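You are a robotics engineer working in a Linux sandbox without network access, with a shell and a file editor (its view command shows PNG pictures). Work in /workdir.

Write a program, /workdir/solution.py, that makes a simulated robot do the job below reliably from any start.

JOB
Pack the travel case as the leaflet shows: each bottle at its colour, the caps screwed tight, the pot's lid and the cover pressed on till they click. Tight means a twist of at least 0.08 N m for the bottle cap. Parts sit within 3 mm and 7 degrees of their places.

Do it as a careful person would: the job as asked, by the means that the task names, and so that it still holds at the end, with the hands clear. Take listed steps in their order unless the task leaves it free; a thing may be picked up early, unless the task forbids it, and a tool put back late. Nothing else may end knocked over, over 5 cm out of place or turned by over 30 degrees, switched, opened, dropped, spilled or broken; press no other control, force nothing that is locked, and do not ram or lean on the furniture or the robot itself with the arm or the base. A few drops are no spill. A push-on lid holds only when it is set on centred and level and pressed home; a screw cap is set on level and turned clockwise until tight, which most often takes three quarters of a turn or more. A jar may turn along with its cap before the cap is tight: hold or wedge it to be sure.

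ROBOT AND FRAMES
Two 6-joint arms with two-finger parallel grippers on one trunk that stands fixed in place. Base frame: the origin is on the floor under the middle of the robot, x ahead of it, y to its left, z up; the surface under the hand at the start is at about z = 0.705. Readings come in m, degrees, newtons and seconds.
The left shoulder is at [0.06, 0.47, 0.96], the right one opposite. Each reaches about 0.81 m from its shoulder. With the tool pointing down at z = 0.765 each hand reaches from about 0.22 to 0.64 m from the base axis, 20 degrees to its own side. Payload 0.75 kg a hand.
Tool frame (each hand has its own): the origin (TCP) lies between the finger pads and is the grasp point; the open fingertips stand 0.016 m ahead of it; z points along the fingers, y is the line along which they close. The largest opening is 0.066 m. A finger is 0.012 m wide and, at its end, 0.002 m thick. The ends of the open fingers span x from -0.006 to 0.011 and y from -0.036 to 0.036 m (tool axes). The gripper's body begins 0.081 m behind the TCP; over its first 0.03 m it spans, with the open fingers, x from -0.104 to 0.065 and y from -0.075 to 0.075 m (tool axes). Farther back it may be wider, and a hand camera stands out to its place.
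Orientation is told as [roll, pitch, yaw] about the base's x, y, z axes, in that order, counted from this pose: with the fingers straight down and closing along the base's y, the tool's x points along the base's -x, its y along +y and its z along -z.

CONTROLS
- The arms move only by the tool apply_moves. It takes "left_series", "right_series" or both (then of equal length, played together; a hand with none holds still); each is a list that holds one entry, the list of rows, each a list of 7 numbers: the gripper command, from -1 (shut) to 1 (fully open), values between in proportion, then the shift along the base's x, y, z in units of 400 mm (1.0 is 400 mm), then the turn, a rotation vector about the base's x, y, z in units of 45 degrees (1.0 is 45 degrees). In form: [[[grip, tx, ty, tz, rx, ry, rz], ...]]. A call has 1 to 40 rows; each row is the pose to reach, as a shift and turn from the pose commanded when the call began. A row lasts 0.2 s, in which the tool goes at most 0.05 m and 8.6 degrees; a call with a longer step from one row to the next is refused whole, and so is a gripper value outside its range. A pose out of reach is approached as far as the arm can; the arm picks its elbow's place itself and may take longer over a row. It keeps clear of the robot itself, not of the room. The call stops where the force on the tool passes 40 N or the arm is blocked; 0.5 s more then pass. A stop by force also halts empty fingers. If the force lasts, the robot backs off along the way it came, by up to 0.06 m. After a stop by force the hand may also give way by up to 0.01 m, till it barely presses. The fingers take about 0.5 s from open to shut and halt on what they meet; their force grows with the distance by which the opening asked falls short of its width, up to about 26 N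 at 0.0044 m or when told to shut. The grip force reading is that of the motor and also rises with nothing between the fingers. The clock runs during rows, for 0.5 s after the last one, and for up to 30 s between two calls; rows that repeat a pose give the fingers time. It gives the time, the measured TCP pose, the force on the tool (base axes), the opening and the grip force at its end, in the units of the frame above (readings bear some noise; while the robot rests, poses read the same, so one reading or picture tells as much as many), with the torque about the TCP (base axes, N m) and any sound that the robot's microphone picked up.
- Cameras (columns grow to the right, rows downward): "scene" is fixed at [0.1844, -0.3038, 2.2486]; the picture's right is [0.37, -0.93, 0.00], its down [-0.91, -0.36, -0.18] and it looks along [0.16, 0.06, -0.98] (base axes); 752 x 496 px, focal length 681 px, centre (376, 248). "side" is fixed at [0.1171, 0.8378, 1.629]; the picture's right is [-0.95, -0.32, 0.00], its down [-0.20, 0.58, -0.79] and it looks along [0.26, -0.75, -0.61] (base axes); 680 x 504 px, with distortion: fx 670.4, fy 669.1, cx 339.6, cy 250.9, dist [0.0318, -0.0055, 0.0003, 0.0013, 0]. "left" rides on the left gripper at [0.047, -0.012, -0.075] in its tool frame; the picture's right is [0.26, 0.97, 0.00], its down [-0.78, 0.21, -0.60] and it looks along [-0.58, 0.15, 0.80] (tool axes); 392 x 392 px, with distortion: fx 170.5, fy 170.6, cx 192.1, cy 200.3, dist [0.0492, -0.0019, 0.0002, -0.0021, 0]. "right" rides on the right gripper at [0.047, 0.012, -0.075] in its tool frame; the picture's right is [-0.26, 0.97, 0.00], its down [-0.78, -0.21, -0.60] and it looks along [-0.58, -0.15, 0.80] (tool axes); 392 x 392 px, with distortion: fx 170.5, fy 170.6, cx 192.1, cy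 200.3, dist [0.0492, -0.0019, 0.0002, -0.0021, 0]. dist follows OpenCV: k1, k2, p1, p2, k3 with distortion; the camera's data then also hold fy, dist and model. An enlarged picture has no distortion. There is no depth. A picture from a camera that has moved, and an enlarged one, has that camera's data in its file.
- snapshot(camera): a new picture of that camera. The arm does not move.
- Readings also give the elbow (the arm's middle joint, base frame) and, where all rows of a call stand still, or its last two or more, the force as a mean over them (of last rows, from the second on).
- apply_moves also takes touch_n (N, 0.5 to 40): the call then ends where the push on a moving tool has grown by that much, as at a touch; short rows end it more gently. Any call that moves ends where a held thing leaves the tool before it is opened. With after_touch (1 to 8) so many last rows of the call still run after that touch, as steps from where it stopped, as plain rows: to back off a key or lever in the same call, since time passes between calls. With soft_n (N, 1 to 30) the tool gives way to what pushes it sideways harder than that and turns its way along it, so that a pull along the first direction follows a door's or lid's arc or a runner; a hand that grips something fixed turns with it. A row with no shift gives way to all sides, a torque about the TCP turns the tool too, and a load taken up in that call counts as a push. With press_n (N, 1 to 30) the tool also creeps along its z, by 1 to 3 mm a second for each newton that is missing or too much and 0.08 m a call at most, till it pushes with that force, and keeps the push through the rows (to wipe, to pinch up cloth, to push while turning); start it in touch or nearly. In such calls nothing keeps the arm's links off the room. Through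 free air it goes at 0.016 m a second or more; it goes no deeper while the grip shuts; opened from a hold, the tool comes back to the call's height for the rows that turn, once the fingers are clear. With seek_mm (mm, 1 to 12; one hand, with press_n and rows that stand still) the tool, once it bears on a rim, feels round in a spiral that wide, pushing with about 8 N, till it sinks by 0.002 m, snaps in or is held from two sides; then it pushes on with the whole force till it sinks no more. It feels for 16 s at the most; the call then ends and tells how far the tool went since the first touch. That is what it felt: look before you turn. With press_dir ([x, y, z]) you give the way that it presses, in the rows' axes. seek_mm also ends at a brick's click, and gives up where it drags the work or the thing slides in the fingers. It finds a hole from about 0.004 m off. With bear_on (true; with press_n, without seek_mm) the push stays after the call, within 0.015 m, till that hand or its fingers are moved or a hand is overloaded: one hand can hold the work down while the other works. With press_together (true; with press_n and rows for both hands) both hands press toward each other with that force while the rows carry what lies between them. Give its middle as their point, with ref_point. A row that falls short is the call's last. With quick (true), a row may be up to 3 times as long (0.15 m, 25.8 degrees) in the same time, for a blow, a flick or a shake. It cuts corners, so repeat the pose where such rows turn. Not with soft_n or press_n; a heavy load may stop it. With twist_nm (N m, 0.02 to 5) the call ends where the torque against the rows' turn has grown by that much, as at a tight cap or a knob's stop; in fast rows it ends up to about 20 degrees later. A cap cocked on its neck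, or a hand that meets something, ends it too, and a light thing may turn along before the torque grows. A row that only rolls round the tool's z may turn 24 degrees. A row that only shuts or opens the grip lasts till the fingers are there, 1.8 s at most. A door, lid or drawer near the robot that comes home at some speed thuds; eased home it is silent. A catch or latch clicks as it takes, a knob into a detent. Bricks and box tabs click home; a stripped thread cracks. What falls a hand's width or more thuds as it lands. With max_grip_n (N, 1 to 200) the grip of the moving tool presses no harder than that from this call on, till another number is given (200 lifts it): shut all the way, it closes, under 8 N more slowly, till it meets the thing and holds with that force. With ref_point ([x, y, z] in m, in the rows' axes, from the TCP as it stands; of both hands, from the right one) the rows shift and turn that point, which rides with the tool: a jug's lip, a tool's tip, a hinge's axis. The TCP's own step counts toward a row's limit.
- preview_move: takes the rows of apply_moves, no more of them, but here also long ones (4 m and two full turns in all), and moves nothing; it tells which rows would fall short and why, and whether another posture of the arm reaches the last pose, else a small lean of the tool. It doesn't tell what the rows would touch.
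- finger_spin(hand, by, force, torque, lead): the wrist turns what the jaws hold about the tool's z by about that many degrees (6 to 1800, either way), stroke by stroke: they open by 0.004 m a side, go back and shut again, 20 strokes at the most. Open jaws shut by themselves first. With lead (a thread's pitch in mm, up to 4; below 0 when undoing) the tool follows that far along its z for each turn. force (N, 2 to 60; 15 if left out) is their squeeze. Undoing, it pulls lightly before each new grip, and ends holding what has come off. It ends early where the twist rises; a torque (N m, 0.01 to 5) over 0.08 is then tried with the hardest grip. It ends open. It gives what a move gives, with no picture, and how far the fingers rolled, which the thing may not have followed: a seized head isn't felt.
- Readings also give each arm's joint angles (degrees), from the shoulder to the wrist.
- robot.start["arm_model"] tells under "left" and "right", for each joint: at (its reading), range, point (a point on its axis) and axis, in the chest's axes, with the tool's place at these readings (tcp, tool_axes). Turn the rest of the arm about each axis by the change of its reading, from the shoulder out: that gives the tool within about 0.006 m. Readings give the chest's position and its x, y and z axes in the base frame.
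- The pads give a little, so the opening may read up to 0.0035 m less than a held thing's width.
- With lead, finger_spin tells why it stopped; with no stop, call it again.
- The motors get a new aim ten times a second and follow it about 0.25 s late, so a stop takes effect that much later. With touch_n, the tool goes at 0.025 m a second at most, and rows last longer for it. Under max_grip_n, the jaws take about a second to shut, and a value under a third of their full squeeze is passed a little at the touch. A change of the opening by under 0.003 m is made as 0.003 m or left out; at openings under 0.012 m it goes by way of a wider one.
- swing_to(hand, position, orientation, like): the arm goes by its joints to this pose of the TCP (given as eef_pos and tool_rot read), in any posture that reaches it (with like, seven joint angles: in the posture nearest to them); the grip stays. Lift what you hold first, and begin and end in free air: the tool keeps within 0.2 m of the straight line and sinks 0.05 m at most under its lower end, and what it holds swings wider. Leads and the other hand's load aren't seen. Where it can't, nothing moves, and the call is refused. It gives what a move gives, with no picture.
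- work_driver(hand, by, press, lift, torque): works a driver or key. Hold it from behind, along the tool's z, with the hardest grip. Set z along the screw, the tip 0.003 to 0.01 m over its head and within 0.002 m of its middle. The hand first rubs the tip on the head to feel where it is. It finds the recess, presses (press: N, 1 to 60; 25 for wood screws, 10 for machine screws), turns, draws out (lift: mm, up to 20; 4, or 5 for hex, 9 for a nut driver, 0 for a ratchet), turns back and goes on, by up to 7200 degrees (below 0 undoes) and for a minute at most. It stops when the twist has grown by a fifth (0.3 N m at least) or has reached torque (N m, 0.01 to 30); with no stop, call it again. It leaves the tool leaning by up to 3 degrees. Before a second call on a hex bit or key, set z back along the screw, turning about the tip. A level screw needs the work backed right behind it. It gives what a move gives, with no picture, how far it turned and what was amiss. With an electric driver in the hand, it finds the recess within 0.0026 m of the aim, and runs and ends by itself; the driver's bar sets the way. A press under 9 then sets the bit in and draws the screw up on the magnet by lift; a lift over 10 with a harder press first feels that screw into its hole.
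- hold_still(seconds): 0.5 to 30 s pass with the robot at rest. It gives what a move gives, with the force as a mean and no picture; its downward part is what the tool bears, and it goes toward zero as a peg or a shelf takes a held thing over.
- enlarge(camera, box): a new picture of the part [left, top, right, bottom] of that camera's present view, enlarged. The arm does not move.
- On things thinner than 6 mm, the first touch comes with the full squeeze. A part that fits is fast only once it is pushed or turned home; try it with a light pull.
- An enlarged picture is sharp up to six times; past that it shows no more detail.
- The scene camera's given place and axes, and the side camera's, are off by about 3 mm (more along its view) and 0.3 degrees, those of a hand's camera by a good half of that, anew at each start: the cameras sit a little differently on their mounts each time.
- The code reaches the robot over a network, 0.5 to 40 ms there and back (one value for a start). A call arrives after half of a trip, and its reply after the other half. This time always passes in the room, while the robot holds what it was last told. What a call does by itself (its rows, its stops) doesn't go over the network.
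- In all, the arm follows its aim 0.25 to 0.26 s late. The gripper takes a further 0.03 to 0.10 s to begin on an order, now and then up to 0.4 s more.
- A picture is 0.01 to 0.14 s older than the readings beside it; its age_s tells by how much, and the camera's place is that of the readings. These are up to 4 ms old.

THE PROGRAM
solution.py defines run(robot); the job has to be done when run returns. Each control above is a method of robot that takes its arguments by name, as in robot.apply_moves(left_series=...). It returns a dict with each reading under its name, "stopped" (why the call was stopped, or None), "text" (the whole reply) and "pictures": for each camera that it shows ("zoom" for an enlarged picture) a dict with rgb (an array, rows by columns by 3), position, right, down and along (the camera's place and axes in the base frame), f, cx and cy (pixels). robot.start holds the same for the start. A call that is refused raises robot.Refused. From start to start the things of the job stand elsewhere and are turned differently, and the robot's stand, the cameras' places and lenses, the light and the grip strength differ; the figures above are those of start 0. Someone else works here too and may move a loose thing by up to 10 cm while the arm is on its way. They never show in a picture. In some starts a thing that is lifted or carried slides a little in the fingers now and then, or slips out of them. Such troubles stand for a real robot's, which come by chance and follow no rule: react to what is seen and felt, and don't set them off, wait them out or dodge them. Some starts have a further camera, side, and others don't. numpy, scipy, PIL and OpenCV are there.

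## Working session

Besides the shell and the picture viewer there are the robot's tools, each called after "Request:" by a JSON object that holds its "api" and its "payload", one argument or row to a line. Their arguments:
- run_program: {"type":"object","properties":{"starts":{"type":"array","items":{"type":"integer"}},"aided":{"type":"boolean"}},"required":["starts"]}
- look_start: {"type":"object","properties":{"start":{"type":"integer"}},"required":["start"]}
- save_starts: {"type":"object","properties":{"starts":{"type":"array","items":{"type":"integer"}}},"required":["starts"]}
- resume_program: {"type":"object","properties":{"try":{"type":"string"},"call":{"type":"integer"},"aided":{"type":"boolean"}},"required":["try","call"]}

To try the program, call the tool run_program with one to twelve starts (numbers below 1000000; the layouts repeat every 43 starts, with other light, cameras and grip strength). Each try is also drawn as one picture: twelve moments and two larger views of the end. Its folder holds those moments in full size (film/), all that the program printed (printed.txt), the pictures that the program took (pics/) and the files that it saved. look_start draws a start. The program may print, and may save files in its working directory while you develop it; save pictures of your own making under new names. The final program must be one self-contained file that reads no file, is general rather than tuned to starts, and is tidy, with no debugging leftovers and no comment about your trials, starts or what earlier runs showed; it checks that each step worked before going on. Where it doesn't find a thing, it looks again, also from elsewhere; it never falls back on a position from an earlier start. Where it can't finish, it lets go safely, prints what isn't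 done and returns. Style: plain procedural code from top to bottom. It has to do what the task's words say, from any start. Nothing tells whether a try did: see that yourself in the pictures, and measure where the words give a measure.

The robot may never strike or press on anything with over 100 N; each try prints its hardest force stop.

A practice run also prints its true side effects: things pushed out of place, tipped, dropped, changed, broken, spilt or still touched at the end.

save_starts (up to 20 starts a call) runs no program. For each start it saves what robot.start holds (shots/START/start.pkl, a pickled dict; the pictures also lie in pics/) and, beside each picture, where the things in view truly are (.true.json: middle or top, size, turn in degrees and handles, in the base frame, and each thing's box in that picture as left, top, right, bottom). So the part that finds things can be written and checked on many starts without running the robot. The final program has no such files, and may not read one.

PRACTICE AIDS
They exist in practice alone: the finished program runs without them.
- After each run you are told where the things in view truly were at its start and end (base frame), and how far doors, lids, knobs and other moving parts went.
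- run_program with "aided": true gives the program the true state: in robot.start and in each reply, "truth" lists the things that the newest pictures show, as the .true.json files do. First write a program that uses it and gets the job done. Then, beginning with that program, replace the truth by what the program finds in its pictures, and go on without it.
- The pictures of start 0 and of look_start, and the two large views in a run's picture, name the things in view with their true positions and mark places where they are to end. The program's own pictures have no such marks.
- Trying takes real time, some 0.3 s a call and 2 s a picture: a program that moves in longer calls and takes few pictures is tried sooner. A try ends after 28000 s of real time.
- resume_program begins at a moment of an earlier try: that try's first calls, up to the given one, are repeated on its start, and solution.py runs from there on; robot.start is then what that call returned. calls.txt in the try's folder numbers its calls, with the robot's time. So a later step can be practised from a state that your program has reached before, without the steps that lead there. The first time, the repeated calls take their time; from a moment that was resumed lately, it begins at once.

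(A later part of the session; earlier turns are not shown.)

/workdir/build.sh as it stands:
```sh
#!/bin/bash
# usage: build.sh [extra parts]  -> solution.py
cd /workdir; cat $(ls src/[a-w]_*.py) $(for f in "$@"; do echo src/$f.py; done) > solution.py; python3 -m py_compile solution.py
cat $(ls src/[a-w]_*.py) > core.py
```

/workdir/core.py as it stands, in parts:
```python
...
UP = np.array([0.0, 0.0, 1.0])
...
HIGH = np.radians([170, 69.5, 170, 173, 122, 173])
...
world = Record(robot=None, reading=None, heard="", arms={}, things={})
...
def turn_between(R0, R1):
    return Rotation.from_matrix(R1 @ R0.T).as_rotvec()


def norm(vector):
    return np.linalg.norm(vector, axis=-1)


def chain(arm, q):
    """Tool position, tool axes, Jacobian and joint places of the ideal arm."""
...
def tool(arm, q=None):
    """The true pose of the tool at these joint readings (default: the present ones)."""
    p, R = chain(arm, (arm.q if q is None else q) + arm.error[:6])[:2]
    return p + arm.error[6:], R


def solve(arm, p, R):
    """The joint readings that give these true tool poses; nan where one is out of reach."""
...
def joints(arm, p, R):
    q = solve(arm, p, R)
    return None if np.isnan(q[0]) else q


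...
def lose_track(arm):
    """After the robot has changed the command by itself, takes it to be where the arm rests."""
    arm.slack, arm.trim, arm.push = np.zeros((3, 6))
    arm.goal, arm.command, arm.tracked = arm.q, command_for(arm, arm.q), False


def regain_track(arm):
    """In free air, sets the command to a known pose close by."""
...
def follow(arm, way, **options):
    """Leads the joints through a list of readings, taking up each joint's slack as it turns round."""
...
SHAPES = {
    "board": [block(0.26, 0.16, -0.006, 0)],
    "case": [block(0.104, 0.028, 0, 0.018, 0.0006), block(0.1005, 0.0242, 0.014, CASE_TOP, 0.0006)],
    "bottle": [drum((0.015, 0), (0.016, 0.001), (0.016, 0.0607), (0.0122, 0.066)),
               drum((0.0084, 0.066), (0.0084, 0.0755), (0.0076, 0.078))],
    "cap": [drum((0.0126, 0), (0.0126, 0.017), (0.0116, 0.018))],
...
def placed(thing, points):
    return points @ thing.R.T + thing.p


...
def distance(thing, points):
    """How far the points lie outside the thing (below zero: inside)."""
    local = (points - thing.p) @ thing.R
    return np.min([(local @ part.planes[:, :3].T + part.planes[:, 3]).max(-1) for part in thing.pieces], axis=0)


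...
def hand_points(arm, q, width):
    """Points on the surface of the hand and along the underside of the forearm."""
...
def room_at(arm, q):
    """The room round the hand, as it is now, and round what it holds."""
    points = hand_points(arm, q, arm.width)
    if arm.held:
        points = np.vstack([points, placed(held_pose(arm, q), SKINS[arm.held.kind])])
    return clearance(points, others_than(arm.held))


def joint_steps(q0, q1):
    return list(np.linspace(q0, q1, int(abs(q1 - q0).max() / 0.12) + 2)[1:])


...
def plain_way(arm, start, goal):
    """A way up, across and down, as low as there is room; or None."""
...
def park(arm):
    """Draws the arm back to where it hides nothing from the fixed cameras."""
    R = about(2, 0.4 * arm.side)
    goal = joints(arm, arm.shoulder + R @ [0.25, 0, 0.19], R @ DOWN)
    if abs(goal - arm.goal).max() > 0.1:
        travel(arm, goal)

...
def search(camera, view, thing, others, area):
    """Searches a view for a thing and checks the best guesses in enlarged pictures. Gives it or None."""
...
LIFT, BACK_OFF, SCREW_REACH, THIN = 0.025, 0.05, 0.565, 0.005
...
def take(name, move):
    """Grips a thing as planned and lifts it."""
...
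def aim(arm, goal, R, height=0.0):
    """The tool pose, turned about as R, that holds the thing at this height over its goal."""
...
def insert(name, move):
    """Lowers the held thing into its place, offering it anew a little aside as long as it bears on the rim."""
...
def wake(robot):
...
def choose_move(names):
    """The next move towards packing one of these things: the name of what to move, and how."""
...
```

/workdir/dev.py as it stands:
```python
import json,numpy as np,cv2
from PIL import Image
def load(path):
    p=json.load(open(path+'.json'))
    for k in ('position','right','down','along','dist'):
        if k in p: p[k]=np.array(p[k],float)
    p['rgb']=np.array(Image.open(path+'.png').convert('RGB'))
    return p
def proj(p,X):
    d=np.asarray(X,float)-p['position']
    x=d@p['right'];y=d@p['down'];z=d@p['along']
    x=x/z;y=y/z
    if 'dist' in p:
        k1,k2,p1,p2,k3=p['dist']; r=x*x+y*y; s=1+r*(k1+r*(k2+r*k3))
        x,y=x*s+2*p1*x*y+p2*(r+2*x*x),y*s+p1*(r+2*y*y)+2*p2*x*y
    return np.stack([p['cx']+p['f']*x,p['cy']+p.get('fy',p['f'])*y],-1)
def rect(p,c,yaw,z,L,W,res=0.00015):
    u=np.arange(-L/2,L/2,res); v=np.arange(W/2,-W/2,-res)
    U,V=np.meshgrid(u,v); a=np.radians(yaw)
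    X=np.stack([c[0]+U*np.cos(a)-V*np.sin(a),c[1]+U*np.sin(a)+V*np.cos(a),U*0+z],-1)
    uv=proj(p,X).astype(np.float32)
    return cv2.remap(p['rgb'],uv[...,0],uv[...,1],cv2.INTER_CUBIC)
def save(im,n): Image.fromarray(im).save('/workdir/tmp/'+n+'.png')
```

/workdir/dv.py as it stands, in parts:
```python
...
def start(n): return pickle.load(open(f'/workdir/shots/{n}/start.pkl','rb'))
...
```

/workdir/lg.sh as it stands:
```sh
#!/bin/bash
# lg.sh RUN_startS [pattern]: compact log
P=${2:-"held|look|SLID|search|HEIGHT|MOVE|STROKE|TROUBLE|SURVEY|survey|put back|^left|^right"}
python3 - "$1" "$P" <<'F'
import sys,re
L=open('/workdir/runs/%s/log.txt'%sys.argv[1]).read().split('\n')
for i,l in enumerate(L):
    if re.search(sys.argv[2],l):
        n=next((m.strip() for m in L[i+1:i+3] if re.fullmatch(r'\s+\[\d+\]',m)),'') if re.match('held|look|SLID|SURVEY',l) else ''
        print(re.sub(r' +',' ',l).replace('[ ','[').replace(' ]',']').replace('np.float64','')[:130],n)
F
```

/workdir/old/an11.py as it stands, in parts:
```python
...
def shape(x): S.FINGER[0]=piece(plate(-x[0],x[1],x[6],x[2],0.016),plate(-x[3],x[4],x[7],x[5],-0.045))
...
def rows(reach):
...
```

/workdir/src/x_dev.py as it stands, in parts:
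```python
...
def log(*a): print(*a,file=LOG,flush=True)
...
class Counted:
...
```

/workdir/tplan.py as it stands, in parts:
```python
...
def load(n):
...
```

View /workdir/start0/pics/000_side.png

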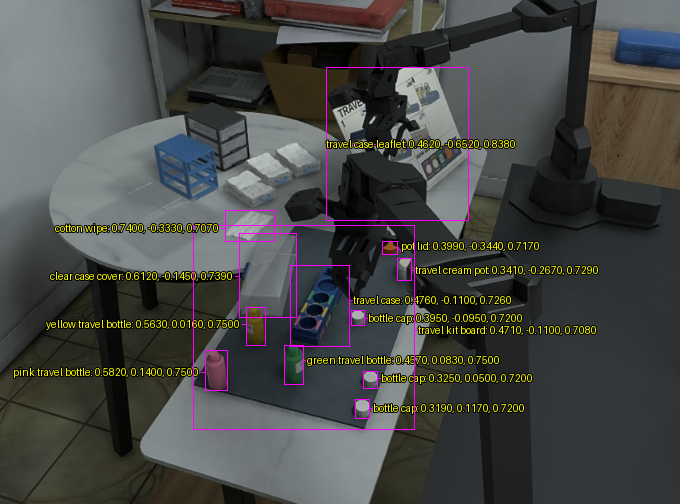

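```bash
cd /workdir && mkdir -p bak/c9 && cp src/* bak/c9/ && ./build.sh x_dev && cat dv.py tplan.py | head -80; ls runs/027_start44 | head -20; ls tmp/*.py *.py
```

```text
"""development helpers"""
import pickle,json,glob,numpy as np,cv2,time,sys
import core as S
from core import *
from dev import save
np.set_printoptions(precision=2,suppress=True,linewidth=190)
S.DEBUG='-v' in sys.argv; S.log=lambda *a: S.DEBUG and print(*a); S.dump=S.state=S.save_state=lambda *a:None
class Fake:
    def __init__(s,start): s.start=start
def start(n): return pickle.load(open(f'/workdir/shots/{n}/start.pkl','rb'))
def truth(n):
    T={}
    for f in sorted(glob.glob(f'/workdir/shots/{n}/pics/000_*.true.json')):
        for t in json.load(open(f))['things']: T[t['name'],tuple(t['centre'])]=t
    return list(T.values())
KINDS={'travel case':('case','blue',.015),'pink travel bottle':('bottle','pink',.039),'yellow travel bottle':('bottle','yellow',.039),'green travel bottle':('bottle','green',.039),
 'travel cream pot':('pot','white',.018),'guest soap':('soap','purple',.028),'bottle cap':('cap','white',.009),'pot lid':('lid','orange',.0065),'clear case cover':('cover','clear',.048),'travel kit board':('board','dark',-.003),'travel case leaflet':('leaflet','white',.133)}
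def true_things(T,upright_only=False):
    out=[]
    for t in T:
        if t['name'] not in KINDS: continue
        k,c,h=KINDS[t['name']]; R=about(2,np.radians(t['yaw']))
        if t['tilt']>60:
            if upright_only: continue
            R=R@about(0,np.pi/2)
        out.append(new_thing(k,c,np.array(t['centre'])-R[:,2]*h,R))
    return out
def draw(view,things,k=2,gamma=0.6,edges=0,others=()):
    im=cv2.resize((255*(view.image/255)**gamma).astype(np.uint8),None,fx=k,fy=k,interpolation=cv2.INTER_CUBIC)
    for t in things:
        for corners,col in outlines(t):
            P,N=contour(view,corners); ok=in_sight(view,P,[] if t.kind=='finger' else [b for b in [*things,*others,*view.fingers] if b is not t and b.kind not in('board','case')])
            if not ok.any(): continue
            P,N=P[ok],N[ok]; uv=project(view,P); off=find_edges(view,P,N,col,edges) if edges else np.zeros(len(P))
            for u,o in zip(uv,off): cv2.circle(im,tuple(((u+.5)*k-.5).round().astype(int)),1 if k>1 else 0,(0,255,0) if abs(o)<1.2 else (255,0,0),-1)
    return im
def tile(ims,n):
    ims=list(ims); ims+=[ims[0]*0]*(-len(ims)%n)
    return np.vstack([np.hstack(ims[i:i+n]) for i in range(0,len(ims),n)])

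class Off:
    """offline robot: serves enlarged scene pictures from a 4x mosaic"""
    def __init__(s,n):
        s.start,s.m=pickle.load(open(f'/workdir/runs/021_start{n}/mosaic.pkl','rb')); s.n=0; s.big={}; world.scene_shift=np.zeros(3)
        for cam,(pic,tiles) in s.m.items():
            v=view_from(pic); H,W=v.image.shape[:2]; big=cv2.resize(v.image,None,fx=4,fy=4,interpolation=cv2.INTER_CUBIC)
            for t in tiles:
                u=view_from(t); K=np.array([[u.f,0,u.centre[0]],[0,u.f,u.centre[1]],[0,0,1]]); K2=np.array([[4*v.f,0,4*v.centre[0]+1.5],[0,4*v.f,4*v.centre[1]+1.5],[0,0,1]])
                Hm=K2@v.R.T@u.R@np.linalg.inv(K); im=cv2.warpPerspective(u.image,Hm,(4*W,4*H),flags=cv2.INTER_CUBIC); m=cv2.warpPerspective(np.ones(u.image.shape[:2],np.float32),Hm,(4*W,4*H))
                m=cv2.erode(m,np.ones((5,5)))>.99; big[m]=im[m]
            s.big[cam]=big.clip(0,255),v
    def snapshot(s,camera): return {'pictures':{camera:s.m[camera][0]}}
    def enlarge(s,camera,box):
        s.n+=1; p=s.m[camera][0]; big,v=s.big[camera]; H,W=v.image.shape[:2]; k=min(4,W/(box[2]-box[0]))
        im=big[4*box[1]:4*box[3],4*box[0]:4*box[2]]; w,h=round(im.shape[1]*k/4),round(im.shape[0]*k/4); k=w/(box[2]-box[0]); im=cv2.resize(im,None,fx=k/4,fy=k/4,interpolation=cv2.INTER_AREA); c=(v.centre+.5-box[:2])*k
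        return {'pictures':{'zoom':dict(rgb=im,f=v.f*k,cx=c[0],cy=c[1],**{k:p[k] for k in('position','right','down','along')})}}
from dv import *
S.DEBUG='-v' in sys.argv
ORDER=['pink bottle','yellow bottle','green bottle','pink cap','yellow cap','green cap','pot','lid','soap','cover']
def load(n):
    st=start(n); wake(Fake(st)); T=world.things; v=world.cameras['scene']; caps=['pink cap','yellow cap','green cap']
    for t in true_things(truth(n)):
        name=caps.pop(0) if t.kind=='cap' else t.colour+' bottle' if t.kind=='bottle' else t.kind
        T[name]=t
    if 'leaflet' not in T: T['leaflet']=new_thing('leaflet','white',T['board'].p+[0,-.51,-.006],about(2,np.radians(-108)))
    for name,t in T.items():
        if t.kind=='bottle' and t.R[2,2]<.5:
            c=middle(t); z=-t.R[:,2]*np.sign(t.R[0,2]+t.R[1,2]*1e-9)*0+t.R[:,2]; R=about(2,np.arctan2(z[1],z[0]))@ON_FACE; T[name]=moved(t,c-R[:,2]*.039,R)
    return T
if __name__=='__main__':
  for n in [int(a) for a in sys.argv[1:] if a!='-v']:
    T=load(n); t0=time.time(); out=[]
    r=neck_reach(T['case'])
    if r>SCREW_REACH+.008:
        m=plan_case()
        if m is None: out.append('CASE-NONE')
        else: out.append('case %.0f->%.0f d%.0f a%.0f'%(r*1e3,neck_reach(m.goal)*1e3,norm(m.goal.p-T['case'].p)*1e3,np.degrees(norm(turn_between(m.goal.R,T['case'].R))))); T['case']=m.goal
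    for name in ORDER:
        if name not in T: out.append(name+'?'); continue
        s=''
calls.txt
film
film.png
k.txt
log.txt
pics
prev.pkl
printed.txt
solution.py
conv.py
core.py
dev.py
dv.py
ed.py
fitshape.py
mock.py
mont2.py
ov.py
raw.py
solution.py
t1.py
tab2.py
tang.py
tcase.py
tcov.py
tcov2.py
tcov3.py
tleaf.py
tmp/lay.py
tmp/rect.py
tmp/t1.py
top.py
tplan.py
tru.py
tsee.py
tsurvey.py
ttw.py
why.py
```

```bash
cd /workdir && sed -n '/^def run2(robot)/,$p' runs/027_start44/solution.py | tail -40; python3 - <<'F'
import pickle,numpy as np
from types import SimpleNamespace
d=pickle.load(open('runs/027_start44/prev.pkl','rb'))
print(type(d),len(d)); x=d[0]; print([ (type(a),np.shape(a) if not isinstance(a,(str,dict)) else len(a)) for a in x])
st=pickle.load(open('shots/0/start.pkl','rb'))
am=st['arm_model']
for s in am:
    v=am[s]
    if isinstance(v,dict):
        for j in v.get('joints',[]): print(s,j)
    else: print(s,str(v)[:900])
F
```

```text
def run2(robot): main(Counted(robot))
def go_on():
    try:
        for names in STEPS:
            if to_do(names) and not work(names): break
        for arm in world.arms.values(): park(arm)
    except Trouble as t: print('Stopped',t)
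    print(to_do(sum(STEPS,[])))
def preview(arm,qs):
    p0,R0=chain(arm,arm.command)[:2]; rows=[]
    for q in qs:
        p,R=chain(arm,q)[:2]; rows.append([1,*((p-p0)/.4),*(np.degrees(turn_between(R0,R))/45)])
    return world.robot.preview_move(**{arm.name+'_series':[np.array(rows).tolist()]})
def run2(robot):
    wake(Counted(robot)); arm=world.arms['left']; out=[]
    for a in world.arms.values(): park(a)
    r=preview(arm,[joints(arm,np.array([x,.117,.7345]),DOWN) for x in np.arange(.3,.2,-.003)])
    log({k:str(v)[:900] for k,v in r.items() if k!='pictures'})
    rng=np.random.default_rng(0)
    while len(out)<160:
        arm=world.arms[['left','right'][len(out)%2]]
        R=turn(np.r_[rng.normal(size=2)*.35*(len(out)>40),0])@about(2,rng.uniform(-3,3))@DOWN; y=arm.side*rng.uniform(-.0,.42); z=rng.choice([.7345,.76,.8,.83])
        qs=[joints(arm,np.array([x,y,z]),R) for x in np.r_[np.arange(.42,.33,-.02),np.arange(.33,.16,-.006)]]
        qs=qs[:next((i for i,q in enumerate(qs) if q is None),99)]
        if len(qs)<15: continue
        qs=list(np.linspace(arm.command,qs[0],6)[1:-1])+qs
        out.append((arm.name,qs,preview(arm,qs)['text']))
    pickle.dump(out,open('prev.pkl','wb'))
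    arm=world.arms['left']
    for k,(roll,stop) in enumerate([(-150,1),(-150,0),(-60,1)]):
        set_opening(arm,0)
        p=np.array([.42,.07,.775]); q=joints(arm,p,DOWN); q[5]=np.radians(roll); travel(arm,q); R=tool(arm,q)[1]
        lower(arm,np.array([.42,.07,.70]),R,.006,1); ease(arm); rise(arm,-.002,.004); set_push(arm,-16*UP,.6); state(arm,'push')
        roll_to(arm,roll+40,**({'twist_nm':.02} if stop else {})); state(arm,'rolled'); log(world.reading['stopped'])
        ease(arm); state(arm,'eased'); set_opening(arm,.009); state(arm,'open')
        for i in range(5): rise(arm,.01); state(arm,'up')
        regain_track(arm); state(arm,'regained')
<class 'list'> 160
[(<class 'str'>, 4), (<class 'list'>, (38, 6)), (<class 'str'>, 297)]
```

```bash
cd /workdir && python3 - <<'F'
import pickle,numpy as np,re
np.set_printoptions(precision=0,suppress=True,linewidth=200)
d=pickle.load(open('runs/027_start44/prev.pkl','rb'))
st=pickle.load(open('shots/0/start.pkl','rb'))
print(str(st['arm_model'])[:1500])
n=0
for name,qs,t in d:
    if 'joint 6' in t:
        m=re.search(r'row (\d+): [^;]*joint 6',t); i=int(m[1])-1 if m else None
        print(name,i,np.degrees(qs[0]),np.degrees(qs[i]) if i is not None else '',t[:230].replace('\n',' ')); n+=1
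        if n>12: break
q6=[(name,np.degrees(np.array(qs)[:,5]).min().round(),np.degrees(np.array(qs)[:,5]).max().round()) for name,qs,t in d if 'joint 6' not in t]
print(sorted(q6,key=lambda x:x[1])[:6],sorted(q6,key=lambda x:-x[2])[:6])
F
```

```text
{'left': {'at': [52.92, 22.11, 0.0, 74.06, -0.01, 84.58, 52.78], 'range': [[-175.0, 175.0], [-104.0, 70.0], [0.0, 0.0], [2.0, 178.0], [-175.0, 175.0], [-105.0, 126.0], [-175.0, 175.0]], 'point': [[0.06, 0.47, -0.048], [0.06, 0.47, 0.0], [0.06, 0.47, 0.0], [0.1613, 0.3359, 0.2555], [0.2812, 0.1773, 0.2341], [0.3412, 0.098, 0.2233], [0.3404, 0.0991, 0.1186]], 'axis': [[0.0, 0.0, -1.0], [0.7978, 0.6029, 0.0], [0.0, 0.0, 0.0], [0.7978, 0.6029, 0.0], [-0.5995, 0.7932, 0.1074], [0.7978, 0.6029, 0.0002], [0.0077, -0.0105, 0.9999]], 'slides': [False, False, False, False, False, False, False], 'tcp': [0.3397, 0.1001, 0.0236], 'tool_axes': [[-1.0, 0.0016, 0.0069], [0.0016, 0.9999, 0.0105], [-0.0069, 0.0105, -0.9999]]}, 'right': {'at': [30.45, 7.85, 0.0, 94.45, -0.09, 78.34, 30.34], 'range': [[-175.0, 175.0], [-104.0, 70.0], [0.0, 0.0], [2.0, 178.0], [-175.0, 175.0], [-105.0, 126.0], [-175.0, 175.0]], 'point': [[0.06, -0.47, -0.0481], [0.06, -0.47, 0.0], [0.06, -0.47, 0.0], [0.1462, -0.4193, 0.289], [0.3146, -0.3203, 0.2464], [0.3989, -0.2708, 0.2251], [0.398, -0.2715, 0.1204]], 'axis': [[0.0, 0.0, 1.0], [-0.5068, 0.8621, 0.0], [0.0, 0.0, 0.0], [-0.5068, 0.8621, 0.0], [0.8423, 0.4952, -0.213], [-0.5071, 0.8619, -0.0015], [-0.0088, -0.0069, -0.9999]], 'slides': [False, False, False, False, False, False, False], 'tcp': [0.3972, -0.2722, 0.0254], 'tool_axes': [[-1.0, -0.0015, 0.008], [-0.0015, 1.0, -0.0069], [-0.008, -0.0069, -0.9999]]}}
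left 4 [  8.  -3.  82.   0. 100.  21.] [-52.  67.  40.   0.  73. 106.] left hand would fall short: row 5, 6, 7, 8, 9, 10, 11, 12, 13, 14, 15, 16, 17, 18, 19, 20, 21, 22, 23, 24, 25, 26, 27, 28, 29, 30, 31, 32, 33, 34, 35, 36, 37, 38 (row 5: joint 6 at its end (1 is at the shoulder); short by 0.046 m 
left 4 [ 15. -12.  97.   0.  94.  31.] [-17.  22. 114.   0.  44. 154.] left hand would fall short: row 5, 6, 7, 8, 9, 10, 11, 12, 13, 14, 15, 16, 17, 18, 19, 20, 21, 22, 23, 24, 25, 26, 27, 28, 29, 30, 31, 32, 33, 34, 35, 36, 37, 38 (row 5: joint 6 at its end (1 is at the shoulder); short by 0.009 m 
left 4 [ 9. -5. 86.  0. 98. 23.] [-49.  57.  60.   0.  63. 113.] left hand would fall short: row 5, 6, 7, 8, 9, 10, 11, 12, 13, 14, 15, 16, 17, 18, 19, 20, 21, 22, 23, 24, 25, 26, 27, 28, 29, 30, 31, 32, 33, 34, 35, 36, 37, 38 (row 5: joint 6 at its end (1 is at the shoulder); short by 0.039 m 
left 3 [10. -9. 91.  0. 96. 34.] [-29.  26.  87.   0.  67. 135.] left hand would fall short: row 4, 5, 6, 7, 8, 9, 10, 11, 12, 13, 14, 15, 16, 17, 18, 19, 20, 21, 22, 23, 24, 25, 26, 27, 28, 29, 30, 31, 32, 33, 34, 35, 36, 37, 38 (row 4: joint 6 at its end (1 is at the shoulder); short by 0.021
left 4 [ 15. -10.  97.   0.  92.  30.] [-17.  32. 114.   0.  34. 150.] left hand would fall short: row 5, 6, 7, 8, 9, 10, 11, 12, 13, 14, 15, 16, 17, 18, 19, 20, 21, 22, 23, 24, 25, 26, 27 (row 5: joint 6 at its end (1 is at the shoulder); short by 0.011 m and 31.0 degrees; no clear posture reaches t
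right 4 [-15. -13.  97.   0.  95. -30.] [  15.   18.  114.    0.   49. -148.] right hand would fall short: row 5, 6, 7, 8, 9, 10, 11, 12, 13, 14, 15, 16, 17, 18, 19, 20, 21, 22, 23, 24, 25, 26, 27, 28, 29, 30, 31, 32, 33, 34, 35, 36, 37, 38 (row 5: joint 6 at its end (1 is at the shoulder); short by 0.01 m 
right 4 [-13.  -6.  90.  -2. 101. -31.] [  28.   51.   82.  -12.   79. -156.] right hand would fall short: row 5, 6, 7, 8, 9, 10, 11, 12, 13, 14, 15, 16, 17, 18, 19, 20, 21, 22, 23, 24, 25, 26, 27, 28, 29, 30, 31, 32, 33, 34, 35, 36, 37, 38 (row 5: joint 6 at its end (1 is at the shoulder); short by 0.013 m
left 3 [  8.  -5.  83.   2. 101.  33.] [-38.  42.  57.   8.  87. 130.] left hand would fall short: row 4, 5, 6, 7, 8, 9, 10, 11, 12, 13, 14, 15, 16, 17, 18, 19, 20, 21, 22, 23, 24, 25, 26, 27, 28, 29, 30, 31, 32, 33, 34, 35, 36, 37, 38 (row 4: joint 6 at its end (1 is at the shoulder); short by 0.029
left 4 [ 13. -13.  97.   2.  94.  32.] [-25.  17. 115.  10.  43. 158.] left hand would fall short: row 5, 6, 7, 8, 9, 10, 11, 12, 13, 14, 15, 16, 17, 18, 19, 20, 21, 22, 23, 24, 25, 26, 27, 28, 29, 30, 31, 32, 33, 34, 35, 36, 37, 38 (row 5: joint 6 at its end (1 is at the shoulder); short by 0.008 m 
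right 4 [ -9.  -7.  90.  -0.  94. -31.] [  48.   44.   82.   -1.   43. -154.] right hand would fall short: row 5, 6, 7, 8, 9, 10, 11, 12, 13, 14, 15, 16, 17, 18, 19, 20, 21, 22, 23, 24, 25, 26, 27, 28, 29, 30, 31, 32, 33, 34, 35, 36, 37, 38 (row 5: joint 6 at its end (1 is at the shoulder); short by 0.014 m
left 3 [ 10.  -3.  82.  -0. 107.  34.] [-28.  46.  52.  -0. 108. 136.] left hand would fall short: row 4, 5, 6, 7, 8, 9, 10, 11, 12, 13, 14, 15, 16, 17, 18, 19, 20, 21, 22, 23, 24, 25, 26, 27, 28, 29, 30, 31, 32, 33, 34, 35, 36, 37, 38 (row 4: joint 6 at its end (1 is at the shoulder); short by 0.022
right 3 [ -9.  -5.  86.   1.  98. -32.] [  32.   41.   69.    4.   74. -129.] right hand would fall short: row 4, 5, 6, 7, 8, 9, 10, 11, 12, 13, 14, 15, 16, 17, 18, 19, 20, 21, 22, 23, 24, 25, 26, 27, 28, 29, 30, 31, 32, 33, 34, 35, 36, 37, 38 (row 4: joint 6 at its end (1 is at the shoulder); short by 0.03
right 4 [-10. -10.  94.  -3.  92. -23.] [  42.   29.  103.  -13.   37. -115.] right hand would fall short: row 5, 6, 7, 8, 9, 10, 11, 12, 13, 14, 15, 16, 17, 18, 19, 20, 21, 22, 23, 24, 25, 26, 27, 28, 29, 30, 31, 32, 33, 34, 35, 36, 37, 38 (row 5: joint 6 at its end (1 is at the shoulder); short by 0.024 m
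[('left', np.float64(-172.0), np.float64(-27.0)), ('left', np.float64(-172.0), np.float64(-26.0)), ('left', np.float64(-172.0), np.float64(-25.0)), ('left', np.float64(-169.0), np.float64(-27.0)), ('left', np.float64(-168.0), np.float64(-28.0)), ('left', np.float64(-165.0), np.float64(-27.0))] [('right', np.float64(31.0), np.float64(173.0)), ('right', np.float64(28.0), np.float64(173.0)), ('right', np.float64(31.0), np.float64(173.0)), ('right', np.float64(29.0), np.float64(173.0)), ('right', np.float64(31.0), np.float64(172.0)), ('right', np.float64(28.0), np.float64(172.0))]
```

```bash
cd /workdir && grep -n "PLAN cover" -A16 runs/026_start49/log.txt | cut -c1-150 | sed -n 1,75p
```

```text
608:PLAN cover 14.2 [('r', 23, 27, -31), ('r', 3, 35, -19)] 248 0.0
609-MOVE cover right False 0.05 t1052
610-look cover [-3.4  0.2 -0. ] [-0. -0.  0.] 0.84
611-   [102]
612-TROUBLE the fingers met something on their way to the cover
613-SURVEY []
614-   [103]
615-STATE round 823
616:PLAN cover 15.0 [('r', 23, 27, -31), ('r', 3, 35, -19)] 252 0.0
617-MOVE cover right False 0.05 t1084
618-look cover [ 0.2 -0.2  0.1] [-0.  -0.   0.1] 0.82
619-   [104]
620- at        t1108 z39.7 [ 0.4 -0.2 -0.2] [-0.3  0.8 -0.2] Fz2 Mz0.01 w66.0 
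621- shut      t1109 z40.0 [ 0.1 -0.2 -0.4] [-0.3  0.8 -0.1] Fz0 Mz-0.01 w49.2 
622- lifted    t1110 z65.8 [-1.5 -1.3 -1.2] [-0.3  0.7 -0.1] Fz-6 Mz-0.03 w49.2 
623-held cover [-2.1  0.  -0.5] [-0.6  0.2  0.3] 0.95
624-   [105]
625-held cover [-0.   0.   0.1] [-0.3 -0.  -0.1] 0.99
626-   [106]
627- low14     t1122 z140.1 [-181.5  -30.7  -41. ] [-60.9  -6.4 -61.7] Fz-0 Mz-0.03 w49.2 
628-TROUBLE something is under the cover
629-  put back: row 1 steps farther than a row can; nothing moved
630- low32     t1127 z159.9 [  75.6   44.5 -101.4] [60.5  3.6 54.3] Fz-3 Mz-0.09 w49.2 
631- open      t1130 z175.8 [ 73.1  43.2 -15.9] [59.   4.6 55.3] Fz-3 Mz-0.03 w58.2 
632-SURVEY ['cover']
--
834:PLAN cover 10.0 [('l', 11, 39, -4), ('r', 3, 35, -19)] 16 0.0
835-MOVE cover left False 0.05 t1264
836-look cover [-1.  -1.4  1.8] [ 0. -0. -0.] 0.47
837-   [110]
838-searched cover None
839- at        t1280 z22.8 [-0.2  0.5  0.3] [-0.3 -0.  -0. ] Fz1 Mz-0.09 w65.7 
840- shut      t1282 z22.7 [ 0.5 -0.   0.4] [-0.4 -0.2 -0.1] Fz1 Mz-0.06 w0.0 
841-TROUBLE the cover is not in the fingers as it should be
842- open      t1284 z22.2 [ 1.  -0.2  0.5] [-0.5 -0.3 -0.1] Fz-1 Mz-0.02 w9.9 
843-SURVEY ['cover']
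844-   [111]
845-   guess cover 0.57 0.31 [ 461.6 -219.3  739.1] -0.0
846-   guess cover 0.56 0.26 [ 431.5 -265.6  759.1] 1.0
847-   guess cover 0.56 0.22 [ 431.9 -264.5  759. ] 1.0
848-   guess cover 0.55 0.25 [ 457.8 -218.5  739.1] 0.0
849-   guess cover 0.48 0.28 [ 428.6 -262.9  759. ] 1.0
850-   guess cover 0.48 0.26 [ 428.3 -263.3  759.1] 1.0
```

```bash
cd /workdir && ./lg.sh 026_start53 "cover|TROUBLE|SURVEY" | head -70; echo; ./lg.sh 026_start71 "cover|TROUBLE|SURVEY" | head -70
```

```text
 guess cover 0.80 0.84 [566.3 -73.1 738.8] -0.0 
 guess cover 0.58 0.37 [442.4 -102.5 739.] -0.0 
 guess cover 0.58 0.47 [488.3 -110.7 759.] 1.0 
 guess cover 0.58 0.47 [488.5 -111.4 758.9] 1.0 
SURVEY [] [1]
SURVEY [] [5]
SURVEY [] [15]
SURVEY [] [22]
TROUBLE the green bottle does not go into its place 
SURVEY [] [45]
SURVEY [] [49]
SURVEY [] [56]
SURVEY [] [71]
SURVEY [] [75]
SURVEY [] [92]
SURVEY [] [96]
SURVEY [] [100]
SURVEY [] [117]
SURVEY [] [124]
SURVEY [] [132]
SURVEY [] [139]
PLAN cover 30.0 [('r', 31, 43, 9), ('l', 13, 54, 6), ('l', 1, 41, -7)] 119 0.0 
MOVE cover right False 0.002 t1420 
look cover [-0.6 -1. 0.] [0. -0. -0.9] 0.33 [140]
 guess cover 0.41 0.44 [574. -74.5 739.] 0.0 
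 guess cover 0.21 0.09 [540. -90.8 739.] 0.0 
searched cover None 
TROUBLE the cover is not where it was 
SURVEY ['cover'] [141]
 guess cover 0.54 0.32 [645. -51.6 733.] 0.0 
 guess cover 0.52 0.33 [516.3 -88. 738.9] 0.0 
 guess cover 0.51 0.32 [494.4 -112.2 759.] 1.0 
 guess cover 0.51 0.33 [492.5 -111.3 759.] 1.0 
 guess cover 0.50 0.29 [609.9 -66.7 759.] 1.0 
 guess cover 0.50 0.27 [609.8 -66.5 759.] 1.0 
 guess cover 0.50 0.45 [226. 97.2 732.9] -0.0 
 guess cover 0.50 0.43 [224.8 -160.6 733.] 0.0 
 guess cover 0.53 0.42 [224.9 -163.6 733.] 0.0 
 guess cover 0.53 0.28 [609.2 -63.7 759.] 1.0 
 guess cover 0.53 0.27 [609. -63.8 758.9] 1.0 
 guess cover 0.52 0.34 [643.9 -51.2 733.] -0.0 
 guess cover 0.51 0.46 [685.5 109.6 732.7] -0.0 
 guess cover 0.49 0.42 [433.9 -74.8 758.9] 1.0 
 guess cover 0.49 0.35 [433.8 -75. 759.] 1.0 
 guess cover 0.48 0.52 [219.4 93.4 733.1] 0.0 
PLAN cover 11.9 [('l', 18, 54, 6), ('l', 1, 41, -7)] 4 0.0 
MOVE cover left False 0.05 t1445 
look cover [-1.1 0.4 0.1] [0. 0. -1.2] 0.38 [142]
 guess cover 0.47 0.35 [183.1 57.2 732.8] 0.0 
 guess cover 0.46 0.54 [185.5 127. 734.1] 0.03 
searched cover ((0.5428571428571429), array([-33.9, 33.6, 1.1])) 
TROUBLE the cover lies otherwise than planned 
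 survey cover 0.33 [4.9 0.3 0.] 
SURVEY ['cover'] [143]
 guess cover 0.53 0.33 [643.5 -50. 733.1] 0.0 
 guess cover 0.52 0.30 [516.5 -88.3 738.9] -0.0 
 guess cover 0.51 0.46 [226.1 97.8 733.] 0.0 
 guess cover 0.50 0.28 [610.2 -66.2 759.] 1.0 
 guess cover 0.50 0.26 [610.3 -66.2 759.] 1.0 
 guess cover 0.50 0.47 [225.1 -86.3 733.] 0.0 
 guess cover 0.50 0.35 [466.1 -84.5 759.] 1.0 
 guess cover 0.50 0.33 [468.2 -85.3 758.9] 1.0 
 guess cover 0.52 0.25 [609.2 -63.8 759.] 1.0 
 guess cover 0.52 0.25 [609.2 -63.7 758.9] 1.0 
 guess cover 0.50 0.29 [642.6 -44.8 733.] 0.0 
 guess cover 0.50 0.52 [685.4 110.8 728.2] 0.0 
 guess cover 0.49 0.41 [224.8 -167.9 733.] -0.0 
 guess cover 0.49 0.36 [514.6 -86.1 739.] 0.0 
 guess cover 0.49 0.39 [433.8 -74.8 758.8] 1.0 
 guess cover 0.49 0.38 [433.9 -74.8 759.] 1.0 

 guess cover 0.75 0.73 [585.5 -90. 733.] -0.0 
 guess cover 0.60 0.77 [585.5 -90. 733.2] -0.0 
 guess cover 0.56 0.36 [415. 19.9 759.] 1.0 
 guess cover 0.56 0.34 [414.9 20.2 759.] 1.0 
 guess cover 0.54 0.35 [417.6 63.1 759.] 1.0 
 guess cover 0.54 0.34 [417.1 64.6 759.] 1.0 
 guess cover 0.52 0.62 [579.5 -77.7 733.1] 0.0 
 guess cover 0.52 0.37 [396.4 -14.1 739.1] -0.0 
SURVEY [] [1]
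SURVEY [] [13]
SURVEY [] [20]
SURVEY [] [27]
SURVEY [] [44]
SURVEY [] [48]
SURVEY [] [63]
SURVEY [] [80]
SURVEY [] [87]
SURVEY [] [95]
SURVEY [] [102]
PLAN cover 23.4 [('l', 28, 44, 9), ('l', 18, 44, 21), ('l', 3, 41, 4)] 24 0.0 
SURVEY [] [106]
PLAN cover 23.8 [('l', 28, 47, 15), ('l', 20, 41, 15), ('l', 3, 29, 10)] 81 0.0 
MOVE cover left False 0.002 t1081 
look cover [-0.3 -2.3 -0.4] [0. -0. -0.9] 0.32 [107]
searched cover None 
TROUBLE the cover is not where it was 
SURVEY ['cover'] [108]
 guess cover 0.63 0.53 [286.9 104.2 738.9] -0.0 
 guess cover 0.60 0.46 [282.5 29. 738.9] 0.0 
 guess cover 0.57 0.27 [283.7 178.4 739.] -0.0 
 guess cover 0.53 0.41 [343.6 69.6 759.1] 1.0 
 guess cover 0.53 0.34 [343.3 69.9 759.] 1.0 
 guess cover 0.53 0.25 [618.2 -167.3 732.8] -0.0 
 guess cover 0.52 0.30 [245.1 148.7 733.] -0.0 
 guess cover 0.51 0.44 [217.7 -99.3 753.1] 1.0 
PLAN cover 11.6 [('l', 19, 47, 12), ('l', 3, 29, 10)] 24 0.0 
MOVE cover left False 0.05 t1101 
look cover [0.7 0.9 -0.9] [0. -0. 0.6] 0.49 [109]
 guess cover 0.57 0.53 [283.1 100.8 738.9] -0.0 
 guess cover 0.49 0.47 [292.9 84.7 739.1] 0.0 
 guess cover 0.47 0.43 [281.7 127.9 757.8] 1.0 
 guess cover 0.47 0.38 [283.2 129. 757.5] 1.0 
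searched cover ((0.5274725274725275), array([-3.8, -3.4, -0.1])) 
TROUBLE the cover is not in the fingers as it should be 
SURVEY ['cover'] [110]
 guess cover 0.63 0.50 [283. 74.1 739.] 0.0 
 guess cover 0.59 0.44 [282.1 28.9 738.9] 0.0 
 guess cover 0.57 0.27 [283.4 178.2 739.] -0.0 
 guess cover 0.53 0.34 [344.9 63.3 758.9] 1.0 
 guess cover 0.53 0.35 [343.6 64.3 759.] 1.0 
 guess cover 0.52 0.26 [619.6 -167.4 732.9] -0.0 
 guess cover 0.52 0.26 [246. 148.5 732.9] 0.0 
 guess cover 0.51 0.41 [217.7 -98. 753.] 1.0 
 guess cover 0.64 0.54 [287. 69. 739.1] -0.0 
 guess cover 0.62 0.51 [287.1 34.4 739.1] -0.0 
 guess cover 0.52 0.47 [184.2 86.1 753.] 1.0 
 guess cover 0.52 0.48 [184.2 86.1 753.] 1.0 
 guess cover 0.52 0.30 [190.1 170. 733.] -0.0 
 guess cover 0.52 0.41 [342.2 73.8 759.] 1.0 
 guess cover 0.52 0.43 [340.9 74.4 758.9] 1.0 
 guess cover 0.51 0.27 [618. -167. 732.9] -0.0 
PLAN cover 13.4 [('l', 9, 44, 18), ('l', 3, 29, 10)] 19 0.0 
MOVE cover left False 0.05 t1141 
look cover [0.5 -0.8 0.3] [0. 0. -0.2] 0.36 [111]
 guess cover 0.53 0.49 [359.1 72.6 739.] -0.0 
 guess cover 0.40 0.25 [312.1 45.1 759.1] 1.0 
 guess cover 0.40 0.30 [311.6 45.3 759.] 1.0 
 guess cover 0.33 0.51 [279.5 73.7 738.7] 0.0 
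searched cover ((0.509090909090909), array([-7.5, 4.7, -0.3])) 
TROUBLE the cover lies otherwise than planned Traceback (most recent call last):
  File "<stdin>", line 6, in <module>
BrokenPipeError: [Errno 32] Broken pipe
Exception ignored on flushing sys.stdout:
BrokenPipeError: [Errno 32] Broken pipe
```

```bash
cd /workdir && cat > tmp/t49.py <<'F'
import sys; sys.path.insert(0,'/workdir')
from dv import *
vars(world).update(pickle.load(open('runs/026_start49/state_823.pkl','rb')))
for t in world.things.values(): t.pieces=SHAPES[t.kind]
S.DEBUG=True
name,m=choose_move(['cover']); arm=m.arm; th=world.things['cover']
p,R=placed(th,m.take[0]),th.R@m.take[1]
arm.held=th; arm.hold=(th.p-p)@R,R.T@th.R; arm.width=.0492
q0=joints(arm,p+LIFT*UP,R); q1=joints(arm,*aim(arm,m.goal,m.put,LIFT)); q2=joints(arm,*aim(arm,m.goal,m.put,0.0))
way=plain_way(arm,q0,q1)
for q in way+[q2]:
    pts=hand_points(arm,q-arm.error[:6],arm.width)-arm.error[6:]
    d=distance(world.things['deck'],pts)
    print(np.degrees(q).round(0),tool(arm,q)[0],'%.3f'%d.min(),pts[d.argmin()],'%.3f'%room_at(arm,q))
print(np.degrees(arm.error[:6]))
F
OMP_NUM_THREADS=1 python3 tmp/t49.py; grep -n "" runs/026_start49/calls.txt | sed -n '845,875p' | cut -c1-200; grep -c "" runs/026_start49/k.txt; python3 - <<'F'
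import numpy as np
np.set_printoptions(precision=0,suppress=True,linewidth=200)
k=np.loadtxt('/workdir/runs/026_start49/k.txt')
i=np.where(abs(k[:,1:7]-k[:,7:13]).max(1)>.3)[0]
for j in range(i[0]-1,i[0]+3): print(np.degrees(k[j,1:7]),np.degrees(k[j,7:13]))
F
```

```text
PLAN cover 15.0 [('r', 23, 27, -31), ('r', 3, 35, -19)] 252 0.0
[  25.   58.   49.    5.   86. -151.] [ 0.53 -0.23  0.79] 0.187 [ 0.34 -0.33  1.02] 0.040
[  25.   56.   49.    5.   88. -150.] [ 0.53 -0.23  0.81] 0.195 [ 0.34 -0.33  1.03] 0.040
[  25.   55.   48.    5.   90. -150.] [ 0.53 -0.23  0.83] 0.196 [ 0.37 -0.32  1.03] 0.040
[  25.   54.   46.    5.   93. -150.] [ 0.53 -0.23  0.85] 0.204 [ 0.36 -0.32  1.04] 0.040
[  25.   53.   44.    5.   95. -149.] [ 0.53 -0.23  0.87] 0.211 [ 0.36 -0.32  1.05] 0.040
[  25.   52.   42.    5.   98. -149.] [ 0.53 -0.23  0.88] 0.217 [ 0.36 -0.32  1.05] 0.040
[  25.   52.   39.    5.  101. -148.] [ 0.53 -0.23  0.9 ] 0.222 [ 0.36 -0.32  1.06] 0.040
[  25.   52.   35.    5.  105. -148.] [ 0.53 -0.23  0.92] 0.223 [ 0.3  -0.35  1.06] 0.040
[  25.   52.   35.    6.  106. -141.] [ 0.53 -0.23  0.92] 0.223 [ 0.3  -0.35  1.06] 0.040
[  25.   52.   35.    6.  106. -134.] [ 0.53 -0.23  0.92] 0.223 [ 0.3  -0.35  1.06] 0.040
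[  25.   52.   35.    7.  107. -128.] [ 0.53 -0.23  0.92] 0.223 [ 0.3  -0.35  1.06] 0.040
[  25.   52.   35.    7.  108. -121.] [ 0.52 -0.23  0.92] 0.223 [ 0.3  -0.35  1.06] 0.040
[  25.   52.   35.    7.  108. -114.] [ 0.52 -0.23  0.92] 0.223 [ 0.3  -0.35  1.06] 0.040
[  25.   52.   35.    8.  109. -107.] [ 0.52 -0.23  0.93] 0.223 [ 0.3  -0.35  1.06] 0.040
[  25.   52.   35.    8.  110. -100.] [ 0.51 -0.23  0.93] 0.223 [ 0.3  -0.35  1.06] 0.040
[ 25.  52.  35.   9. 110. -93.] [ 0.51 -0.23  0.93] 0.223 [ 0.3  -0.35  1.06] 0.040
[ 25.  52.  35.   9. 111. -87.] [ 0.51 -0.23  0.93] 0.223 [ 0.3  -0.35  1.06] 0.040
[ 25.  52.  35.  10. 112. -80.] [ 0.51 -0.23  0.93] 0.223 [ 0.3  -0.35  1.06] 0.040
[ 25.  52.  35.  10. 112. -73.] [ 0.5  -0.22  0.93] 0.223 [ 0.3  -0.35  1.06] 0.040
[ 25.  52.  35.  11. 113. -66.] [ 0.5  -0.22  0.93] 0.223 [ 0.3  -0.35  1.06] 0.040
[ 25.  52.  35.  11. 114. -59.] [ 0.5  -0.22  0.93] 0.223 [ 0.3  -0.35  1.06] 0.040
[ 25.  52.  35.  12. 114. -53.] [ 0.5  -0.22  0.93] 0.223 [ 0.3  -0.35  1.06] 0.040
[ 25.  52.  35.  12. 115. -46.] [ 0.49 -0.22  0.93] 0.223 [ 0.3  -0.35  1.06] 0.040
[ 25.  52.  35.  13. 116. -39.] [ 0.49 -0.22  0.94] 0.223 [ 0.3  -0.35  1.06] 0.040
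[ 25.  52.  35.  13. 116. -32.] [ 0.49 -0.22  0.94] 0.223 [ 0.3  -0.35  1.06] 0.040
[ 25.  52.  35.  14. 117. -25.] [ 0.49 -0.22  0.94] 0.223 [ 0.3  -0.35  1.06] 0.040
[ 25.  52.  35.  14. 118. -19.] [ 0.48 -0.22  0.94] 0.223 [ 0.3  -0.35  1.06] 0.040
[ 25.  52.  35.  15. 118. -12.] [ 0.48 -0.22  0.94] 0.223 [ 0.3  -0.35  1.06] 0.040
[ 25.  52.  35.  15. 119.  -5.] [ 0.48 -0.22  0.94] 0.223 [ 0.3  -0.35  1.06] 0.040
[ 25.  52.  35.  16. 120.   2.] [ 0.48 -0.22  0.94] 0.223 [ 0.3  -0.35  1.06] 0.040
[ 25.  52.  35.  16. 120.   9.] [ 0.48 -0.22  0.95] 0.223 [ 0.3  -0.35  1.06] 0.040
[ 25.  52.  35.  16. 121.  15.] [ 0.47 -0.22  0.95] 0.223 [ 0.3  -0.35  1.06] 0.040
[ 25.  50.  42.  16. 121.  15.] [ 0.46 -0.23  0.94] 0.226 [ 0.39 -0.31  1.06] 0.040
[ 26.  49.  48.  16. 121.  15.] [ 0.44 -0.24  0.93] 0.226 [ 0.38 -0.31  1.06] 0.040
[ 26.  47.  55.  16. 121.  15.] [ 0.42 -0.24  0.93] 0.223 [ 0.39 -0.22  0.92] 0.040
[ 26.  45.  62.  16. 121.  15.] [ 0.4  -0.25  0.92] 0.201 [ 0.37 -0.23  0.91] 0.033
[ 26.  43.  69.  16. 121.  15.] [ 0.37 -0.26  0.92] 0.179 [ 0.35 -0.24  0.91] 0.021
[ 26.  41.  75.  16. 121.  15.] [ 0.35 -0.27  0.92] 0.155 [ 0.33 -0.25  0.91] 0.023
[ 27.  40.  82.  16. 121.  15.] [ 0.33 -0.28  0.92] 0.131 [ 0.3  -0.26  0.91] 0.028
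[ 27.  38.  89.  16. 121.  15.] [ 0.3  -0.29  0.92] 0.106 [ 0.28 -0.27  0.91] 0.040
[ 27.  36.  95.  16. 121.  15.] [ 0.28 -0.3   0.92] 0.082 [ 0.25 -0.28  0.92] 0.040
[ 27.  38.  95.  16. 119.  14.] [ 0.28 -0.3   0.9 ] 0.080 [ 0.25 -0.28  0.9 ] 0.040
[ 27.  41.  95.  16. 117.  14.] [ 0.28 -0.3   0.88] 0.080 [ 0.25 -0.28  0.88] 0.033
[ 27.  43.  95.  15. 115.  13.] [ 0.28 -0.3   0.86] 0.080 [ 0.25 -0.28  0.86] 0.020
[ 27.  46.  94.  15. 113.  12.] [ 0.28 -0.3   0.85] 0.080 [ 0.25 -0.29  0.84] 0.018
[ 27.  48.  93.  15. 111.  12.] [ 0.28 -0.3   0.83] 0.080 [ 0.25 -0.29  0.83] 0.015
[ 27.  52.  92.  15. 109.  11.] [ 0.28 -0.3   0.8 ] 0.080 [ 0.25 -0.29  0.8 ] 0.004
[-0.34  0.15 -0.7   2.7   1.06 -0.44]
845:845 1118.3 s apply_moves
846:846 1119.8 s apply_moves
847:847 1120.5 s apply_moves
848:848 1121.3 s apply_moves
849:849 1122.2 s apply_moves
850:850 1125.6 s apply_moves
851:851 1126.3 s apply_moves
852:852 1127.4 s apply_moves
853:853 1128.3 s apply_moves
854:854 1129.7 s apply_moves
855:855 1130.8 s apply_moves
856:856 1131.8 s apply_moves
857:857 1133.3 s apply_moves
858:858 1133.4 s enlarge
859:859 1135.3 s enlarge
860:860 1137.4 s enlarge
861:861 1137.5 s enlarge
862:862 1137.5 s enlarge
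863:863 1137.6 s enlarge
864:864 1137.7 s enlarge
865:865 1137.8 s enlarge
866:866 1137.9 s enlarge
867:867 1138.0 s enlarge
868:868 1138.0 s enlarge
869:869 1141.2 s enlarge
870:870 1141.2 s enlarge
871:871 1141.3 s enlarge
872:872 1141.4 s enlarge
873:873 1141.5 s enlarge
874:874 1141.5 s enlarge
875:875 1141.6 s enlarge
182
[  25.   57.   49.    7.   85. -152.] [  25.   59.   50.    5.   83. -151.]
[ 37.  58. 137.   1. 171. 163.] [ 33.  63.  40. -18. 124. -79.]
[  25.   59.   50.    5.   82. -152.] [ 33.  60.  41. -19. 125. -80.]
[  25.   49.   44.    5.   95. -150.] [ 33.  59.  40. -19. 126. -80.]
```

```bash
cd /workdir && sed -n '834,850p' runs/026_start49/calls.txt | tr '\n' ';'; cat >> tmp/t49.py <<'F'
for n in (105,106):
    v,th,_=pickle.load(open(glob.glob(f'runs/026_start49/v{n}_*')[0],'rb'))
    f=v.fingers; p=(f[0].p+f[1].p)/2; R=f[0].R
    S.HIGH[4]=3; print(n,p,np.degrees(solve(arm,p,R)))
print([round(np.degrees(norm(turn_between(tool(arm,q0)[1],tool(arm,q)[1])))) for q in way])
F
OMP_NUM_THREADS=1 python3 tmp/t49.py | tail -3; ls runs/026_start49/film; sed -n 1,60p runs/026_start49/printed.txt | cut -c1-200
```

```text
834 1104.5 s apply_moves;835 1105.3 s apply_moves;836 1106.0 s apply_moves;837 1106.7 s apply_moves;838 1107.5 s apply_moves;839 1109.0 s apply_moves;840 1110.4 s apply_moves;841 1110.4 s enlarge;842 1115.5 s apply_moves;843 1117.3 s apply_moves;844 1117.3 s enlarge;845 1118.3 s apply_moves;846 1119.8 s apply_moves;847 1120.5 s apply_moves;848 1121.3 s apply_moves;849 1122.2 s apply_moves;850 1125.6 s apply_moves;105 [ 0.53 -0.23  0.78] [  25.25   58.87   49.73    4.82   83.25 -151.  ]
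106 [ 0.5  -0.24  0.85] [ 25.67  55.98  44.75   5.99 104.76 -81.9 ]
[0, 0, 0, 0, 0, 0, 0, 0, 7, 13, 20, 27, 34, 40, 47, 54, 60, 67, 74, 80, 87, 93, 100, 107, 113, 120, 126, 133, 139, 146, 152, 159, 160, 161, 162, 163, 164, 165, 167, 168, 169, 169, 169, 169, 169, 169]
00_0s.png
01_53s.png
02_97s.png
03_166s.png
04_234s.png
05_367s.png
06_527s.png
07_780s.png
08_925s.png
09_1141s.png
10_1339s.png
11_1621s.png
Setback: the pot is not where it was
Setback: the fingers met something on their way to the cover
Setback: something is under the cover
Setback: the right arm was stopped on its way
Setback: no way was found to the next thing
Setback: the cover is not in the fingers as it should be
Setback: no way was found to the next thing
Setback: no way was found to the next thing
Setback: no way was found to the next thing
Setback: no way was found to the next thing
Setback: no way was found to the next thing
Setback: no way was found to the next thing
Setback: no way was found to the next thing
Not done: cover
Unsure: the pink cap is screwed down, but its twist was not felt
Unsure: the yellow cap is screwed down, but its twist was not felt
Unsure: the green cap is screwed down, but its twist was not felt
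```

```bash
cd /workdir && cat > src/x_exp.py <<'F'
def preview(arm,qs):
    p0,R0=chain(arm,arm.command)[:2]; rows=[]
    for q in qs:
        p,R=chain(arm,q)[:2]; rows.append([1,*((p-p0)/.4),*(np.degrees(turn_between(R0,R))/45)])
    return world.robot.preview_move(**{arm.name+'_series':[np.array(rows).tolist()]})
def run2(robot):
    import re
    wake(Counted(robot))
    for a in world.arms.values(): park(a)
    arm=world.arms['right']
    def go(*q): 
        follow(arm,joint_steps(arm.goal,np.radians(q))); r=world.reading
        if abs(arm.q-arm.goal).max()>.08: log('OFF',q,np.degrees(arm.q),r['stopped'],list(r),r['text'][:700]); lose_track(arm); regain_track(arm)
    for q3 in (60,):
      for q6 in range(-170,171,20):
        go(25,20,q3,5,80,q6)
        qs=[np.radians([25,20,q3,5,q5,q6]) for q5 in range(82,127,2)]
        t=preview(arm,qs)['text']; m=re.search(r'\(row (\d+): ([^;]*)',t)
        log(q6,(80+2*int(m[1]),m[2]) if m else t[:60])
    go(25,20,60,5,80,-150); go(25,54,46,5,93,-150)
    qs=joint_steps(arm.goal,np.radians([25,54,46,16,121,15])); log(preview(arm,qs)['text'][:400])
    go(25,54,46,16,121,15); log(np.degrees(arm.q),world.reading['text'][:300])
    go(27,36,95,16,121,15); log(np.degrees(arm.q),world.reading['text'][:300])
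F
./build.sh x_dev x_exp
```

```text
(no output)
```

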